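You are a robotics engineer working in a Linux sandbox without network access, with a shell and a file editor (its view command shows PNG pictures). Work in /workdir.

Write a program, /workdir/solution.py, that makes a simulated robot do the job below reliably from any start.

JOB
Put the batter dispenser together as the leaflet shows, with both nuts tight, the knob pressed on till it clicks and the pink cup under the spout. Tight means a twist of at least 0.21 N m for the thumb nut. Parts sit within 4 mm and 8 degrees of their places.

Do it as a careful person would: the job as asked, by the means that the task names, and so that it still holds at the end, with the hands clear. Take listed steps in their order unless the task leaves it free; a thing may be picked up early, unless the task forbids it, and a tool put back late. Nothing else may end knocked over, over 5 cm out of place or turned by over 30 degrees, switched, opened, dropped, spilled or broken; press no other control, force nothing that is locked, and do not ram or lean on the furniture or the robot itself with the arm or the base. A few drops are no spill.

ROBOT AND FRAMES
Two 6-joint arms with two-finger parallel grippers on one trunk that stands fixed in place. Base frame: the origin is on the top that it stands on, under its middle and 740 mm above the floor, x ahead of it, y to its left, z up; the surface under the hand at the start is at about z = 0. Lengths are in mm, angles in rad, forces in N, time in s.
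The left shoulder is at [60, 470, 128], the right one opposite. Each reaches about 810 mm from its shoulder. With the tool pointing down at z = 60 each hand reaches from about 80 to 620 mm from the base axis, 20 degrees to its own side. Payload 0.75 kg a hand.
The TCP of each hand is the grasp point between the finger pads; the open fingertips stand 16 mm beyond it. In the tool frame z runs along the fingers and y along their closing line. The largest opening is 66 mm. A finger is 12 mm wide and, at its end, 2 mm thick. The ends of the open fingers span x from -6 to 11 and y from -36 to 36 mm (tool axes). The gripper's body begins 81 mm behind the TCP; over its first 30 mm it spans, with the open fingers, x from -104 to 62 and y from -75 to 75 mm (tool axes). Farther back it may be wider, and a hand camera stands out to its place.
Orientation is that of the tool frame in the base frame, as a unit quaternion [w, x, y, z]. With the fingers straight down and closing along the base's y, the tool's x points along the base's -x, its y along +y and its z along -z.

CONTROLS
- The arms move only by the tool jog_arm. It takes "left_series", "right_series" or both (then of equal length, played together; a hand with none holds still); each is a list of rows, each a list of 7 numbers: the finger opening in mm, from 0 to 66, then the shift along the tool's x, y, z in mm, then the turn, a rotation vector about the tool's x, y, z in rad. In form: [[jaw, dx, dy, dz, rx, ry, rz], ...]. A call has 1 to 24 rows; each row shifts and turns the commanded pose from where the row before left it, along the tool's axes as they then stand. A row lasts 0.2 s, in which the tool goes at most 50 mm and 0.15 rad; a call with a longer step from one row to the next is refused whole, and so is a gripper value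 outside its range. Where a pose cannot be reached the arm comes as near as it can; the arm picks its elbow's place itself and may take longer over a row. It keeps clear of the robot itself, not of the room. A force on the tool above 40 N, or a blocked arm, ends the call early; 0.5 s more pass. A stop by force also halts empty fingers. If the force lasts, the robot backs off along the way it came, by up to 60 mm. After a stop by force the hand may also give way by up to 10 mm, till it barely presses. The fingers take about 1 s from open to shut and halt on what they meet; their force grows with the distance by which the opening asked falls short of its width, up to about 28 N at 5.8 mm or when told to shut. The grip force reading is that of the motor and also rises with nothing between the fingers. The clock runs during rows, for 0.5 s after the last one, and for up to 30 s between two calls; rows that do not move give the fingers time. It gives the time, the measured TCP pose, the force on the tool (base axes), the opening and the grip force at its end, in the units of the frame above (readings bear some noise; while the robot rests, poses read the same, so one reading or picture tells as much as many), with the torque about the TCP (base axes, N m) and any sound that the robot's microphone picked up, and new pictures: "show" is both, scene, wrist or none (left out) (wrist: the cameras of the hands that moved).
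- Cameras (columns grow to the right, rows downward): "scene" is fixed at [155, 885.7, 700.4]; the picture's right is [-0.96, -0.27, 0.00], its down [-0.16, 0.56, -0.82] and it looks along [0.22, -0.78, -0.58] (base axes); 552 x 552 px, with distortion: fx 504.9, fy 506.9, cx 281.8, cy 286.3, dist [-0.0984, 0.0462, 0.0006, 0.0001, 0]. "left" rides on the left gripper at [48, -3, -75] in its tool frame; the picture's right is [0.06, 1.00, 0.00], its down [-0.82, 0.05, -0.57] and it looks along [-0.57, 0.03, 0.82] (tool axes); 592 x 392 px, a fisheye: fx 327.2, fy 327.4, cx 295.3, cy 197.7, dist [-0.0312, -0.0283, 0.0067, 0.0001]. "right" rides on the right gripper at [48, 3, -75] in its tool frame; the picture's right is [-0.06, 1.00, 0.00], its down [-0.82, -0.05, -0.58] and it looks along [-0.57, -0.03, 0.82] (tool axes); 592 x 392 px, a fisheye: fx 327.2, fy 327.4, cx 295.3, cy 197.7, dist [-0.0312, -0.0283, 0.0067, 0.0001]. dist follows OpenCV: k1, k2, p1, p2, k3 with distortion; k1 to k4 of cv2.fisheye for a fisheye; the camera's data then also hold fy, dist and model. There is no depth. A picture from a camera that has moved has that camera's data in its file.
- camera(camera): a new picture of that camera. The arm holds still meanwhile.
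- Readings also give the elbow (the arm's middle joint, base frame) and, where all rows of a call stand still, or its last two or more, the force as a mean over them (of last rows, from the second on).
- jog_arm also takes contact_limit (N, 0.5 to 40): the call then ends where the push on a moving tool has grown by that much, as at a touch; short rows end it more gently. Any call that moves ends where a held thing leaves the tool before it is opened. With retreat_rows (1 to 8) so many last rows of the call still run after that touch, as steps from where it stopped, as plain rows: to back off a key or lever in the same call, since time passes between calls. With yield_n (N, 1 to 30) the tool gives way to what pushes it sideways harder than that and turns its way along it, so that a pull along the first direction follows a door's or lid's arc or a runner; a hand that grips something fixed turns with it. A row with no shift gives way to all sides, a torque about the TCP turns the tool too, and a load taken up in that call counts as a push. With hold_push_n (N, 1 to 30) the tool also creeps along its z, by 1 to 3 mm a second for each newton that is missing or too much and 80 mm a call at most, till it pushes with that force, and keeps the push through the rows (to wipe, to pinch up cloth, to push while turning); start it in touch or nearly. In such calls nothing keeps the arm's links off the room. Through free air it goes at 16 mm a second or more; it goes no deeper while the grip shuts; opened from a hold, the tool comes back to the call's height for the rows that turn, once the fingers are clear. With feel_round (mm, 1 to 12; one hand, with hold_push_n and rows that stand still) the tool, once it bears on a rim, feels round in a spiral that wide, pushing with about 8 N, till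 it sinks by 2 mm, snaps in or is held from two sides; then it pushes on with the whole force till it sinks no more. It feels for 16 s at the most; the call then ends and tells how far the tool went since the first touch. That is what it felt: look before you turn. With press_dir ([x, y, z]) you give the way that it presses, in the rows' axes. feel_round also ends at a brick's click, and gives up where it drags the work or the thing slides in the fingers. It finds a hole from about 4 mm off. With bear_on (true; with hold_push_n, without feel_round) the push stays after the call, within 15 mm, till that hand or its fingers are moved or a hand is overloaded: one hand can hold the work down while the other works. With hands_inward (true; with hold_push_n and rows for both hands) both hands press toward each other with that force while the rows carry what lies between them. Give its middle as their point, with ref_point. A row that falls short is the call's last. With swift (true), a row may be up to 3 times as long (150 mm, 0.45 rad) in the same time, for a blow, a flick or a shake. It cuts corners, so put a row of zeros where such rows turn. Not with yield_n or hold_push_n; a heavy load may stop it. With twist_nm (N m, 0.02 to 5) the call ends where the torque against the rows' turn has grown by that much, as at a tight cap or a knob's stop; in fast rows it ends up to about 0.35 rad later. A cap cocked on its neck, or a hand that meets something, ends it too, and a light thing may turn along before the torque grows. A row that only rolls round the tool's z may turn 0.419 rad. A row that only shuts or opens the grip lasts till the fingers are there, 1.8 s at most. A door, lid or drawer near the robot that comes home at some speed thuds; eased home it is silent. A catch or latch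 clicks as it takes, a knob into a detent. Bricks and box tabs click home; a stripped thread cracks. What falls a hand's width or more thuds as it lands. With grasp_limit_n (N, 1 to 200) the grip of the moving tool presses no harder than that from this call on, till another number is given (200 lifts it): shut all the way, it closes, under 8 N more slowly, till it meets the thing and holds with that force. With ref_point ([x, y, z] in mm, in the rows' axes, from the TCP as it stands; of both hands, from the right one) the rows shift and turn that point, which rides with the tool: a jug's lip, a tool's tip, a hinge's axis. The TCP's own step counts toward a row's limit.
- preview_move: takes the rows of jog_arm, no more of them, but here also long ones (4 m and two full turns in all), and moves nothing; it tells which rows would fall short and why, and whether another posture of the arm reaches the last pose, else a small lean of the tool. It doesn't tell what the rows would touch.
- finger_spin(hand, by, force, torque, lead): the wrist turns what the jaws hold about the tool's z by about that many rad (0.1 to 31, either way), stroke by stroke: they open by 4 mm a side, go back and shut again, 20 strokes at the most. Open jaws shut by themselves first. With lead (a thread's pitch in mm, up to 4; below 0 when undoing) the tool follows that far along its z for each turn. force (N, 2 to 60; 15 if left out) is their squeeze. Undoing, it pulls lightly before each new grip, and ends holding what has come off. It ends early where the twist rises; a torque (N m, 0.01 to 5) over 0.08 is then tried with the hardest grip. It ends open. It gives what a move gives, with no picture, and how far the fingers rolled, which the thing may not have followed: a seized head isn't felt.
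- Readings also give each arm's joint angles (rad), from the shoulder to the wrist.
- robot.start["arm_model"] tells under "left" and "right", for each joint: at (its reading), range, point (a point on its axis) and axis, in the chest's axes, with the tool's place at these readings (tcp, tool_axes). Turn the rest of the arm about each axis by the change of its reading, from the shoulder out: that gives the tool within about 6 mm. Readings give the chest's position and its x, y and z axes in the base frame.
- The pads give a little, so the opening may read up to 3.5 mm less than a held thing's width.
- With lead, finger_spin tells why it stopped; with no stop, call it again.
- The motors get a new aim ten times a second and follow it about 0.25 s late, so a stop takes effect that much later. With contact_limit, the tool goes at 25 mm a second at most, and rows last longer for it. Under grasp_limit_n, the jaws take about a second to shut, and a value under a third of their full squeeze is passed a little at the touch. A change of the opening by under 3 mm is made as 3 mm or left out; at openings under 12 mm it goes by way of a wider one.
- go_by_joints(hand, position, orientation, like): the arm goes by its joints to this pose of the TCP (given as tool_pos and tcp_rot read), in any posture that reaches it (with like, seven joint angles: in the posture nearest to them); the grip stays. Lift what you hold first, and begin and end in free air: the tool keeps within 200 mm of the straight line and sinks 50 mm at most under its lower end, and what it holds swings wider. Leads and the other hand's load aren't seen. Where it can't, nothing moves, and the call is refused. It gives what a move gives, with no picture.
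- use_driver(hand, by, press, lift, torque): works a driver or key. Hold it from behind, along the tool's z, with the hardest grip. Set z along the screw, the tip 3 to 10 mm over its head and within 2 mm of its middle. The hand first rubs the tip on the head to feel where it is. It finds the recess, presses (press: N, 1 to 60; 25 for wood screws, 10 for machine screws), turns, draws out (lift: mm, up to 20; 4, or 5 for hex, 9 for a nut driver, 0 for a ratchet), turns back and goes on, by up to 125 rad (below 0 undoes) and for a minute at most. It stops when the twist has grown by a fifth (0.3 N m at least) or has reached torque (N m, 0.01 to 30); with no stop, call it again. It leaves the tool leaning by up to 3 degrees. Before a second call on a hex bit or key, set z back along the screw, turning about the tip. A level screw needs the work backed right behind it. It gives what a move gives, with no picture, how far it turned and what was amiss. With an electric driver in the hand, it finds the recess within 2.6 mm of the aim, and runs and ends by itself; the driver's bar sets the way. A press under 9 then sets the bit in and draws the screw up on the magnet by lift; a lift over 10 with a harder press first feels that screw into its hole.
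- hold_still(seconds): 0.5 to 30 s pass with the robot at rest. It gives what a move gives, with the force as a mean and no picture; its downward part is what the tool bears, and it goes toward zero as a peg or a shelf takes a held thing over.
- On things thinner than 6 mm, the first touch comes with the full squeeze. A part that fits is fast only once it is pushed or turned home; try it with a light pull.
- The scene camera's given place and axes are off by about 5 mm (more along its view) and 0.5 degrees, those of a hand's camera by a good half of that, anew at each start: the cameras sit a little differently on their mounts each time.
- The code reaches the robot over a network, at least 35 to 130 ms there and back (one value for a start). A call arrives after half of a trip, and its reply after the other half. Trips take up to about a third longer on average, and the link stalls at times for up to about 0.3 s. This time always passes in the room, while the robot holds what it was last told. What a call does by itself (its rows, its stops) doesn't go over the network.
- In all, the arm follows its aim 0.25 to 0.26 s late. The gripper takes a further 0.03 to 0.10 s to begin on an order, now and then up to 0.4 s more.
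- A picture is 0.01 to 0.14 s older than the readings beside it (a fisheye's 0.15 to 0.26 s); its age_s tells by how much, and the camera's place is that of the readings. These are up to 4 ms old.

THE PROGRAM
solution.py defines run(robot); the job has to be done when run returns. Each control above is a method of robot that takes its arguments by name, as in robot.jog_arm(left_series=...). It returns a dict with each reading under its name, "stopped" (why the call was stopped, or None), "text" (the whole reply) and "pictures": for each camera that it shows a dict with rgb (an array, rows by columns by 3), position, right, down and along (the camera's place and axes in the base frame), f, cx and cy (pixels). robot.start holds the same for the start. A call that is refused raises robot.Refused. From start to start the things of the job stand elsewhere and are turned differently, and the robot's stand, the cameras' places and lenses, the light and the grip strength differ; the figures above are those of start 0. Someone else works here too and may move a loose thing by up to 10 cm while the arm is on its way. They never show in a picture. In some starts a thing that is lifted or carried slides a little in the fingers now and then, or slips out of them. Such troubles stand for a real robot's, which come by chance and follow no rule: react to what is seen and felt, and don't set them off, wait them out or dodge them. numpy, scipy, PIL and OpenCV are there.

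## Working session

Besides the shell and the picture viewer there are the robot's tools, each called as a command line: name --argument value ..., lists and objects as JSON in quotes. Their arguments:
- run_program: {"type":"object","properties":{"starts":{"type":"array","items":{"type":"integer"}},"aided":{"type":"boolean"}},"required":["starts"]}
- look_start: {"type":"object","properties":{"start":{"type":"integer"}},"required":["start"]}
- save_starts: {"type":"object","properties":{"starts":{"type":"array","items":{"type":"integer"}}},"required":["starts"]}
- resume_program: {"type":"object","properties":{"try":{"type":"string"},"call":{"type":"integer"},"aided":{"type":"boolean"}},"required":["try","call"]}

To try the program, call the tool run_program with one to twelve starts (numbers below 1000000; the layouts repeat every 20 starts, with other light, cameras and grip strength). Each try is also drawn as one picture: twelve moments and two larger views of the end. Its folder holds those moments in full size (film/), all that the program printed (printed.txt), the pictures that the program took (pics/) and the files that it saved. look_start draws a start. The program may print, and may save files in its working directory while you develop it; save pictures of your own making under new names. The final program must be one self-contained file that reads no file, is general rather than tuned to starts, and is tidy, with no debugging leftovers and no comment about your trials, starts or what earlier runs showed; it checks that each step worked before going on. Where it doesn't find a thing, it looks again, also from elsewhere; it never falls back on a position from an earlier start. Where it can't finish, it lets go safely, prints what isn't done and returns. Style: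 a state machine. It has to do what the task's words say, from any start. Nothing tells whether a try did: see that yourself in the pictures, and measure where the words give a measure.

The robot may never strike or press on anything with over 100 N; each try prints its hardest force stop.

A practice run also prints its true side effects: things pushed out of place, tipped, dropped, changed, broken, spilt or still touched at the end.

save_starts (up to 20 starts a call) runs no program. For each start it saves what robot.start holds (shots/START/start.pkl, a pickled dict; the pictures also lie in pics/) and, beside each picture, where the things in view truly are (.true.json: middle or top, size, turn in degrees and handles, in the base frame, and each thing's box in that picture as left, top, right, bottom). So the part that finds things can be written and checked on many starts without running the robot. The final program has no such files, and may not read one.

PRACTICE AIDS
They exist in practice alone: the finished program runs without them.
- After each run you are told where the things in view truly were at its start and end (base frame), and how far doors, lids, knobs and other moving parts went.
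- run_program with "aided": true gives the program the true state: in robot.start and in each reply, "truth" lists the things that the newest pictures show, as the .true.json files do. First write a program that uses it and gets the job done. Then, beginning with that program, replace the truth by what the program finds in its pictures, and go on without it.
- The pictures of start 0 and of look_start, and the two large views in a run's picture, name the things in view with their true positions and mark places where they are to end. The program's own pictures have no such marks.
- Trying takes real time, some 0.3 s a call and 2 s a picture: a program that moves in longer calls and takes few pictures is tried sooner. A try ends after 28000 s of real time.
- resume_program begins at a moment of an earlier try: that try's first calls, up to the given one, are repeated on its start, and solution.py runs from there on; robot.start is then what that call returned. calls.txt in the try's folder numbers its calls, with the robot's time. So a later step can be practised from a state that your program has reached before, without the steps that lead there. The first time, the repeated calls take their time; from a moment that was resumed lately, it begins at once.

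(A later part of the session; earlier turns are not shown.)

```bash
cd /workdir; ls -la . src dev; wc -l src/*.py dev/*.py; cat dev/build.sh
```

```text
.:
total 44
drwxr-xr-x  9 agent agent 4096 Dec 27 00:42 .
drwxr-xr-x 22 root  root  4096 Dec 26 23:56 ..
drwxr-xr-x  3 agent agent 4096 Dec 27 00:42 dev
drwxr-xr-x  2 agent agent 4096 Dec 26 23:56 pics
drwxr-xr-x 14 agent agent 4096 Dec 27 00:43 runs
drwxr-xr-x 22 agent agent 4096 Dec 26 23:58 shots
-rw-r--r--  1 agent agent 1871 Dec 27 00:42 solution.py
drwxr-xr-x  2 agent agent 4096 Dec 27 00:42 src
drwxr-xr-x  3 agent agent 4096 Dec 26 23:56 start0
drwxr-xr-x  2 agent agent 4096 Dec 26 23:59 view

dev:
total 280
drwxr-xr-x 3 agent agent   4096 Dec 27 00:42 .
drwxr-xr-x 9 agent agent   4096 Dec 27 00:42 ..
drwxr-xr-x 2 agent agent   4096 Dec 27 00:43 __pycache__
-rwxr-xr-x 1 agent agent     65 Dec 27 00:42 build.sh
-rw-r--r-- 1 agent agent  72983 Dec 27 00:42 core.py
-rw-r--r-- 1 agent agent   2272 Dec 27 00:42 debug.py
-rw-r--r-- 1 agent agent   1888 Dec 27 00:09 dimfit.py
-rw-r--r-- 1 agent agent    565 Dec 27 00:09 dims.py
-rw-r--r-- 1 agent agent   4363 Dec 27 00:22 dims2.py
-rw-r--r-- 1 agent agent   1520 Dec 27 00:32 ident.py
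-rw-r--r-- 1 agent agent   1845 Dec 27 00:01 kin.py
-rw-r--r-- 1 agent agent   3416 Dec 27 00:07 lib0.py
-rw-r--r-- 1 agent agent    772 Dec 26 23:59 montage.py
-rw-r--r-- 1 agent agent   1217 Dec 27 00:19 off.py
-rw-r--r-- 1 agent agent 120395 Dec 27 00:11 poses004.pk
-rw-r--r-- 1 agent agent   3360 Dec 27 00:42 sim.py
-rw-r--r-- 1 agent agent    593 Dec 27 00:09 t1.py
-rw-r--r-- 1 agent agent    931 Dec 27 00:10 t2.py
-rw-r--r-- 1 agent agent   3182 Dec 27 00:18 t3.py
-rw-r--r-- 1 agent agent   1525 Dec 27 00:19 t4.py
-rw-r--r-- 1 agent agent  10447 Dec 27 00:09 vis.py

src:
total 104
drwxr-xr-x 2 agent agent 4096 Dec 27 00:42 .
drwxr-xr-x 9 agent agent 4096 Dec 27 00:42 ..
-rw-r--r-- 1 agent agent 2792 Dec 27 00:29 10_geometry.py
-rw-r--r-- 1 agent agent 9080 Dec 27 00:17 20_shapes.py
-rw-r--r-- 1 agent agent 5397 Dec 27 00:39 30_parts.py
-rw-r--r-- 1 agent agent 4742 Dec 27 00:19 40_arm.py
-rw-r--r-- 1 agent agent 5947 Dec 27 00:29 50_view.py
-rw-r--r-- 1 agent agent 9186 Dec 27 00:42 60_world.py
-rw-r--r-- 1 agent agent 8421 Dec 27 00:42 70_hand.py
-rw-r--r-- 1 agent agent 6350 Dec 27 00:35 75_space.py
-rw-r--r-- 1 agent agent 7508 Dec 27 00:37 80_plans.py
-rw-r--r-- 1 agent agent 4744 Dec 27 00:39 82_stand.py
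-rw-r--r-- 1 agent agent 6544 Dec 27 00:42 86_skills.py
   110 src/10_geometry.py
   180 src/20_shapes.py
   120 src/30_parts.py
    88 src/40_arm.py
   117 src/50_view.py
   183 src/60_world.py
   175 src/70_hand.py
   117 src/75_space.py
   143 src/80_plans.py
    81 src/82_stand.py
   125 src/86_skills.py
  1477 dev/core.py
    38 dev/debug.py
    32 dev/dimfit.py
     8 dev/dims.py
    50 dev/dims2.py
    25 dev/ident.py
    35 dev/kin.py
    66 dev/lib0.py
    13 dev/montage.py
    20 dev/off.py
    50 dev/sim.py
    10 dev/t1.py
    15 dev/t2.py
    47 dev/t3.py
    22 dev/t4.py
   164 dev/vis.py
  3511 total
#!/bin/bash
cd /workdir; cat src/*.py dev/debug.py > dev/core.py
```

```bash
cd /workdir; cat src/10_geometry.py src/20_shapes.py src/30_parts.py
```

```text
"""Puts the batter dispenser together: cup, yoke, nuts, funnel, rod, spring, lid, knob.

All parts are found and followed by fitting their outlines to the pictures. The same
fit calibrates both arms, so poses below are true poses: 4 x 4 matrices, in mm.
"""
import collections
import functools
import itertools

import cv2
import numpy as np
from scipy.sparse.csgraph import shortest_path
from scipy.spatial import ConvexHull, cKDTree
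from scipy.spatial.transform import Rotation

X, Y, Z = np.eye(3)
DEG = np.pi / 180


# ------------------------------------------------------------------------- geometry

def norm(v):
    return np.linalg.norm(v, axis=-1)


def unit(v):
    v = np.asarray(v, float)
    return v / (norm(v)[..., None] + 1e-12)


def skew(v):
    return np.array([[0, -v[2], v[1]], [v[2], 0, -v[0]], [-v[1], v[0], 0]])


def turn(vector):
    angle = norm(vector)
    k = skew(unit(vector))
    return np.eye(3) + np.sin(angle) * k + (1 - np.cos(angle)) * k @ k


def turn_of(rotation):
    return Rotation.from_matrix(rotation).as_rotvec()


def angle_between(a, b):
    return np.arctan2(norm(np.cross(a, b)), np.dot(a, b))


def swing(a, b):
    """The shortest rotation that takes direction a to direction b."""
    axis = np.cross(a, b)
    if norm(axis) < 1e-9:
        axis = np.cross(a, [0.3, 0.8, 0.52])
    return turn(unit(axis) * angle_between(a, b))


def pose(position=(0, 0, 0), rotation=np.eye(3)):
    out = np.eye(4)
    out[:3, :3], out[:3, 3] = rotation, position
    return out


def inverse(p):
    return pose(-p[:3, 3] @ p[:3, :3], p[:3, :3].T)


def place(p, points):
    """Points of the frame p, in its parent frame."""
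    return np.asarray(points, float) @ p[:3, :3].T + p[:3, 3]


def local(p, points):
    """Points of the parent frame, in the frame p."""
    return (np.asarray(points, float) - p[:3, 3]) @ p[:3, :3]


def shifted(p, by):
    return pose(p[:3, 3] + by, p[:3, :3])


def turned(p, rotation, about):
    return pose(about + rotation @ (p[:3, 3] - about), rotation @ p[:3, :3])


def nudged(p, step):
    """The pose after a shift and a turn, both given in its own axes."""
    return p @ pose(step[:3], turn(step[3:]))


def twists(p):
    """Maps a small nudge of the pose p to a motion about the origin of its parent frame."""
    out = np.zeros((6, 6))
    out[:3, :3] = out[3:, 3:] = p[:3, :3]
    out[:3, 3:] = skew(p[:3, 3]) @ p[:3, :3]
    return out


def blend(a, b, share):
    return nudged(a, share * np.r_[local(a, b[:3, 3]), turn_of(a[:3, :3].T @ b[:3, :3])])


def facing(yaw, pitch=0.0):
    """Tool axes: fingers down, then raised by pitch toward the heading yaw."""
    return turn(Z * yaw) @ turn(-Y * pitch) @ np.diag([-1.0, 1.0, -1.0])


def wrap(angle):
    return (angle + np.pi) % (2 * np.pi) - np.pi


# --------------------------------------------------------------------------- shapes
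# A solid gives its outline as seen from an eye (points and tangents), tells which
# points it hides from that eye, and gives points on its skin for collision checks.

def arc(centre, radius, step, start=0.0, end=2 * np.pi):
    count = max(int(radius * (end - start) / step), int(1 + 1.5 * (end - start)))
    angle = start + (np.arange(count) + 0.5) * (end - start) / count
    out = np.c_[np.cos(angle), np.sin(angle), 0 * angle]
    return np.array(centre) + radius * out, np.c_[-out[:, 1], out[:, 0], 0 * angle], out


def line(a, b, step):
    a, b = np.array(a, float), np.array(b, float)
    count = int(norm(b - a) / step + 0.7)
    share = (np.arange(count) + 0.5) / max(count, 1)
    return a + share[:, None] * (b - a), np.tile(unit(b - a), (count, 1))


def joined(pieces):
    pieces = [(np.zeros((0, 3)), np.zeros((0, 3)))] + [piece[:2] for piece in pieces]
    return tuple(np.vstack(column) for column in zip(*pieces))


class Lathe:
    """Solid of revolution; the profile (radius, height) has the material on its left."""

    def __init__(self, profile, at=(0, 0, 0), soft=(), opaque=True):
        self.profile, self.at = np.array(profile, float), np.array(at, float)
        self.soft, self.opaque = soft, opaque
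        along = unit(np.diff(self.profile, axis=0))
        self.normals = np.c_[along[:, 1], -along[:, 0]]

    def outline(self, eye, step):
        eye, pieces = eye - self.at, []
        for i, (radius, height) in enumerate(self.profile[:-1]):
            before, after = self.normals[i - 1], self.normals[i]
            if radius > 0:
                points, tangents, out = arc((0, 0, height), radius, step)
                sight = unit(eye - points)
                a, b = [(sight * out).sum(1) * n[0] + sight[:, 2] * n[1] for n in (before, after)]
                convex = before[0] * after[1] > before[1] * after[0]
                crease = (np.minimum(a, b) > 0.05) & (before @ after < 0.8) & (i not in self.soft)
                keep = crease | (convex & (np.minimum(a, b) <= 0.05) & (np.maximum(a, b) > 0))
                pieces.append((points[keep], tangents[keep]))
            if after[0] > 0.05:
                cosine = (radius - after[1] / after[0] * (eye[2] - height)) / (norm(eye[:2]) + 1e-9)
                for side in (-1, 1) if abs(cosine) < 1 else ():
                    angle = np.arctan2(eye[1], eye[0]) + side * np.arccos(cosine)
                    ends = [(r * np.cos(angle), r * np.sin(angle), h) for r, h in self.profile[i:i + 2]]
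                    pieces.append(line(*ends, step))
        points, tangents = joined(pieces)
        return points + self.at, tangents

    def hides(self, points, eye):
        hit = np.zeros(len(points), bool)
        if not self.opaque:
            return hit
        way, far, points = unit(eye - points), norm(eye - points)[:, None], points - self.at
        first, span = self.profile[:-1] - 0.08 * self.normals, np.diff(self.profile, axis=0)
        nr, nz = self.normals.T
        k, m = (first * self.normals).sum(1) - nz * points[:, 2:], -nz * way[:, 2:]
        a = nr ** 2 * (way[:, :2] ** 2).sum(1)[:, None] - m * m + 1e-12
        b = nr ** 2 * (points[:, :2] * way[:, :2]).sum(1)[:, None] - k * m
        c = nr ** 2 * (points[:, :2] ** 2).sum(1)[:, None] - k * k
        for sign in (-1, 1):
            t = (-b + sign * np.sqrt(np.maximum(b * b - a * c, 0))) / a
            r = np.hypot(points[:, :1] + t * way[:, :1], points[:, 1:2] + t * way[:, 1:2]) - first[:, 0]
            h = points[:, 2:] + t * way[:, 2:] - first[:, 1]
            share = (r * span[:, 0] + h * span[:, 1]) / (span ** 2).sum(1)
            hit |= ((t > 0.4) & (t < far) & (share >= 0) & (share <= 1) & (abs(r * nr + h * nz) < 0.05)).any(1)
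        return hit

    def skin(self, step):
        rings = [a + (b - a) * share for a, b in zip(self.profile, self.profile[1:])
                 for share in np.arange(0, 1, 1 / np.ceil(norm(b - a) / step))]
        return np.vstack([arc((0, 0, height), radius, step)[0] for radius, height in rings]) + self.at


class Slab:
    """Box with rounded edges."""

    def __init__(self, half, at, radius=0.1):
        self.half, self.at, self.radius = np.array(half, float), np.array(at, float), radius

    def outline(self, eye, step):
        pieces, core = [], self.half - self.radius
        for i, signs in itertools.product(range(3), ([0, 1, 1], [0, -1, 1], [0, 1, -1], [0, -1, -1])):
            axis, signs = np.eye(3)[i], np.roll(signs, i)
            middle = self.at + core * signs
            sight = (eye - middle) * (1 - axis)
            for side in (-1, 1):
                out = unit(unit(sight) * self.radius / norm(sight) + side * np.cross(axis, unit(sight)))
                if (out * signs >= 0).all():
                    edge = middle + self.radius * out
                    pieces.append(line(edge - axis * core[i], edge + axis * core[i], 1.5 * step))
        return joined(pieces)

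    def hides(self, points, eye):
        way, half = eye - points + 1e-9, self.half - 0.35 * self.radius - 0.1
        a, b = (self.at - half - points) / way, (self.at + half - points) / way
        return np.maximum(np.minimum(a, b).max(1), 0) < np.minimum(np.maximum(a, b).min(1), 1)

    def skin(self, step):
        axes = [np.linspace(-h, h, int(2 * h / step) + 2) for h in self.half]
        grid = np.stack(np.meshgrid(*axes), -1).reshape(-1, 3)
        return grid[(abs(grid) > self.half - 1e-6).any(1)] + self.at


class Lozenge:
    """Flat plate stretched round a big circle and two small ones, each with a hole."""

    def __init__(self, big, small, span, hole, eyelet, thickness):
        self.big, self.small, self.span, self.hole, self.eyelet = big, small, span, hole, eyelet
        self.thickness, self.flank = thickness, np.arccos((big - small) / span)

    def rims(self, step):
        a, pieces = self.flank, []
        out = np.array([np.cos(a), np.sin(a), 0])
        for side in (-1, 1):
            for mirror in ([side, 1, 1], [side, -1, 1]):
                points, tangents = line(self.big * out * mirror, (self.small * out + self.span * X) * mirror, step)
                pieces.append((points, tangents, np.tile(out * mirror, (len(points), 1))))
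            half = np.pi * (side < 0)
            pieces.append(arc((side * self.span, 0, 0), self.small, step, half - a, half + a))
            pieces.append(arc((0, 0, 0), self.big, step, half + a, half + np.pi - a))
        for x, radius in ((0, self.hole), (self.span, self.eyelet), (-self.span, self.eyelet)):
            points, tangents, out = arc((x, 0, 0), radius, step)
            pieces.append((points, tangents, -out))
        return [np.vstack(column) for column in zip(*pieces)]

    def outline(self, eye, step):
        points, tangents, out = self.rims(step)
        wall = ((eye - points) * out).sum(1) > 0
        faces = ((self.thickness, wall | (eye[2] > self.thickness)), (0, wall | (eye[2] < 0)))
        return joined([(points[keep] + height * Z, tangents[keep]) for height, keep in faces])

    def covers(self, x, y):
        x, y = abs(x), abs(y)
        share = np.clip((x - y / np.tan(self.flank)) / self.span, 0, 1)
        within = np.hypot(x - share * self.span, y) < self.big + (self.small - self.big) * share - 0.2
        return within & (np.hypot(x, y) > self.hole + 0.2) & (np.hypot(x - self.span, y) > self.eyelet + 0.2)

    def hides(self, points, eye):
        way = eye - points + 1e-9
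        t = (np.linspace(0.05, self.thickness - 0.05, 3) - points[:, 2:]) / way[:, 2:]
        return (self.covers(points[:, :1] + t * way[:, :1], points[:, 1:2] + t * way[:, 1:2]) & (t > 0) & (t < 1)).any(1)

    def skin(self, step):
        grid = Slab((self.span + self.small, self.big, 0.1), (0, 0, 0)).skin(2 * step)
        flat = np.vstack([self.rims(step)[0], grid[self.covers(grid[:, 0], grid[:, 1]) & (grid[:, 2] > 0)]])
        return np.vstack([flat, flat + self.thickness * Z])


class Hull:
    """Convex solid round some corners."""

    def __init__(self, corners):
        hull = ConvexHull(np.array(corners, float))
        self.corners = hull.points[hull.vertices]
        self.planes = np.unique(hull.equations.round(4), axis=0)
        self.middle = (self.corners.min(0) + self.corners.max(0)) / 2
        self.reach = norm(self.corners - self.middle).max()

    @classmethod
    def box(cls, xs, ys, zs):
        return cls(list(itertools.product(xs, ys, zs)))

    def gap(self, points):
        return (points @ self.planes[:, :3].T + self.planes[:, 3]).max(-1)

    def hides(self, points, eye, margin=0.0):
        a = points @ self.planes[:, :3].T + self.planes[:, 3] - margin
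        b = self.planes[:, :3] @ eye + self.planes[:, 3] - margin
        t = a / (a - b + 1e-9)
        return np.where(a > b, t, 0).max(1).clip(0) < np.where(a > b, 1, t).min(1).clip(None, 1)

    def skin(self, step):
        return np.vstack([self.corners] + [line(a, b, step)[0] for a, b in itertools.combinations(self.corners, 2)])


# ---------------------------------------------------------------------------- parts
# A part's frame has its origin in the middle of its foot and z along its axis.

BOARD_HALF, BOARD_TOP = np.array([160.0, 400.0]), 12.0
PLATE_HALF, PLATE_TOP, POST_SPAN, POST_TOP, STUD_TOP = np.array([115.0, 65.0]), 25.0, 95.0, 160.0, 181.0
YOKE_THICKNESS, FLANGE, FUNNEL_TOP, COLLAR_TOP, ROD_TOP, LID_SKIRT = 8.0, 95.0, 135.0, 102.0, 186.0, 7.4

LEAFLET_LEAN = 28.7 * DEG

# The pads take a part at a point that lies depth beyond the TCP, with their tips above low.
# They lean from the part's axis by one of the pitches (degrees) and squeeze with force.
Grip = collections.namedtuple("Grip", "point width depth low pitches force")
GRIPS = {
    "stand": Grip((POST_SPAN, 0, 148), 16, 0, 100, (25, 35, 45, 55, 65, 75), 200),
    "cup": Grip((0, 0, 26), 48, 3, 11, (0, 15, 30, 45, 55), 8),
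    "yoke": Grip((0, 52.8, 4), 14.4, 10, -2, (0, 15, 30, 40), 200),
    "nut": Grip((0, 0, 11.5), 31, 8, 3.5, (0,), 200),
    "funnel": Grip((0, 44.7, 125), 2, 4, 105, (0, 15, 30, 45, 55), 200),
    "rod": Grip((0, 0, 168), 8, 2, 140, (15, 30, 45, 60, 75, 90), 200),
    "spring": Grip((0, 0, 18), 14.6, 7, 7, (20, 30, 40, 50, 70, 90), 200),
    "lid": Grip((0, 0, 22), 26, 8, 14.5, (15, 25, 35, 45), 200),
    "knob": Grip((0, 0, 17), 30, 6, 7, (0, 15, 25, 35, 45, 55), 200),
}


def tube(bore, radius, height, at):
    return Lathe([(bore, 0), (radius, 0), (radius, height), (bore, height), (bore, 0)], at)


def board_solids():
    return [Slab(np.r_[BOARD_HALF, BOARD_TOP / 2], BOARD_TOP / 2 * Z, 1), tube(6.7, 16.6, 26.6, (100, -185, BOARD_TOP)),
            tube(9.3, 20, 27.8, (60, -300, BOARD_TOP)), tube(0, 3.7, 8, (-20, -185, BOARD_TOP))]


def leaflet_solids():
    return [Slab((0.5, 210, 148), (0.5, 0, 148))]


def stand_solids():
    post = [(0, PLATE_TOP), (7.9, PLATE_TOP), (7.9, POST_TOP), (3.85, POST_TOP), (3.85, 179.5), (3, STUD_TOP), (0, STUD_TOP)]
    return [Slab((115, 65, 7.5), 17.5 * Z, 2), tube(21.6, 24.7, 7.5, PLATE_TOP * Z),
            Lathe(post, POST_SPAN * X, soft=(4,)), Lathe(post, -POST_SPAN * X, soft=(4,))]


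def cup_solids():
    return [Lathe([(0, 0), (18, 0), (23.4, 28.5), (24.5, 28.5), (24.5, 30), (22.6, 30), (17.5, 1.3), (0, 1.3)], soft=(2, 3))]


def yoke_solids():
    return [Lozenge(60, 16, POST_SPAN, 45.6, 4.45, YOKE_THICKNESS)]


def nut_solids():
    return [Lathe([(4.1, 0), (8, 0), (8, 5.9), (15.5, 5.9), (15.5, 17), (4.1, 17), (4.1, 0)])]


def funnel_solids():
    return [Lathe([(6, 0), (8.3, 0), (8.3, 30.7), (45, 79), (45, FLANGE), (51, FLANGE), (51, 97.2), (45, 97.2), (45, 134),
                   (46.1, 134), (46.1, FUNNEL_TOP), (44.1, FUNNEL_TOP), (44.1, 79), (6, 30.7), (6, 0)], soft=(2, 3, 8, 9, 12, 13))]


def rod_solids():
    return [Lathe([(0, 0), (3.9, 0), (3.9, 28.9), (8.55, 34.3), (8.55, 44.7), (3.9, 48.7), (3.9, 98.9), (8.85, 98.9),
                   (8.85, COLLAR_TOP), (3.9, COLLAR_TOP), (3.9, 183.8), (2.7, ROD_TOP), (0, ROD_TOP)], soft=(3, 4))]


def spring_solids():
    return [Lathe([(0, 0), (7.3, 0), (7.3, 28), (0, 28)], opaque=False)]


def lid_solids():
    return [Lathe([(5.1, 0), (42, 0), (42, LID_SKIRT), (46.8, LID_SKIRT), (46.8, 11.5), (13, 11.5), (13, 30), (5.1, 30), (5.1, 0)])]


def knob_solids():
    return [Lathe([(0, 0), (9, 0), (9, 11.8), (15, 11.8), (15, 21.9), (12, 25), (0, 25)])]


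# -------------------------------------------------------------- the robot's own shape

FINGERTIP, WIDEST, LINK_RADII = 16.0, 66.0, (50.0, 42.0)
HAND_BODY = [Hull.box((-27, 27), (-77, 77), (-112, -76)), Hull.box((25, 63), (-16, 16), (-100, -68)),
             Hull.box((-116, -25), (-28, 28), (-162, -95)), Hull.box((-37, 37), (-36, 36), (-235, -112))]
FINGER = [(-3, 0, FINGERTIP), (8, 0, FINGERTIP), (-3, 2.5, FINGERTIP), (8, 2.5, FINGERTIP),
          (-28, 4, -43), (24, 4, -43), (-28, 26, -43), (24, 26, -43), (-28, 4, -80), (28, 4, -80), (-28, 27, -80), (28, 27, -80)]


@functools.lru_cache(None)
def finger_hulls(opening):
    return [Hull([(x, side * (opening / 2 + y), z) for x, y, z in FINGER]) for side in (-1, 1)]


def segment_gap(points, a, b):
    share = np.clip((points - a) @ (b - a) / ((b - a) @ (b - a)), 0, 1)
    return norm(points - a - share[:, None] * (b - a))


def arm_hides(frames, opening, points, eye):
    """Which of the points an arm with these link frames hides from the eye."""
    hidden = np.zeros(len(points), bool)
    for hull in finger_hulls(round(opening)) + HAND_BODY:
        hidden |= hull.hides(local(frames[6], points), local(frames[6], eye), 1.5)
    way, far = unit(points - eye), norm(points - eye)
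    for a, b, radius in zip(frames[1:3], frames[2:4], LINK_RADII):
        knots = line(a[:3, 3], b[:3, 3], 30)[0] - eye
        along = way @ knots.T
        hidden |= ((norm(knots) ** 2 - along ** 2 < radius ** 2) & (along > 0) & (along < far[:, None])).any(1)
    return hidden


def arm_skin(frames, opening):
    """Points on an arm with these link frames."""
    points = [place(frames[6], hull.skin(12)) for hull in finger_hulls(round(opening)) + HAND_BODY]
    for a, b, radius in zip(frames[1:3], frames[2:4], LINK_RADII):
        way = b[:3, 3] - a[:3, 3]
        sleeve = Lathe([(0, -radius), (radius, -20), (radius, norm(way) + 20), (0, norm(way) + radius)])
        points.append(place(pose(a[:3, 3], swing(Z, way)), sleeve.skin(25)))
    return np.vstack(points)
```

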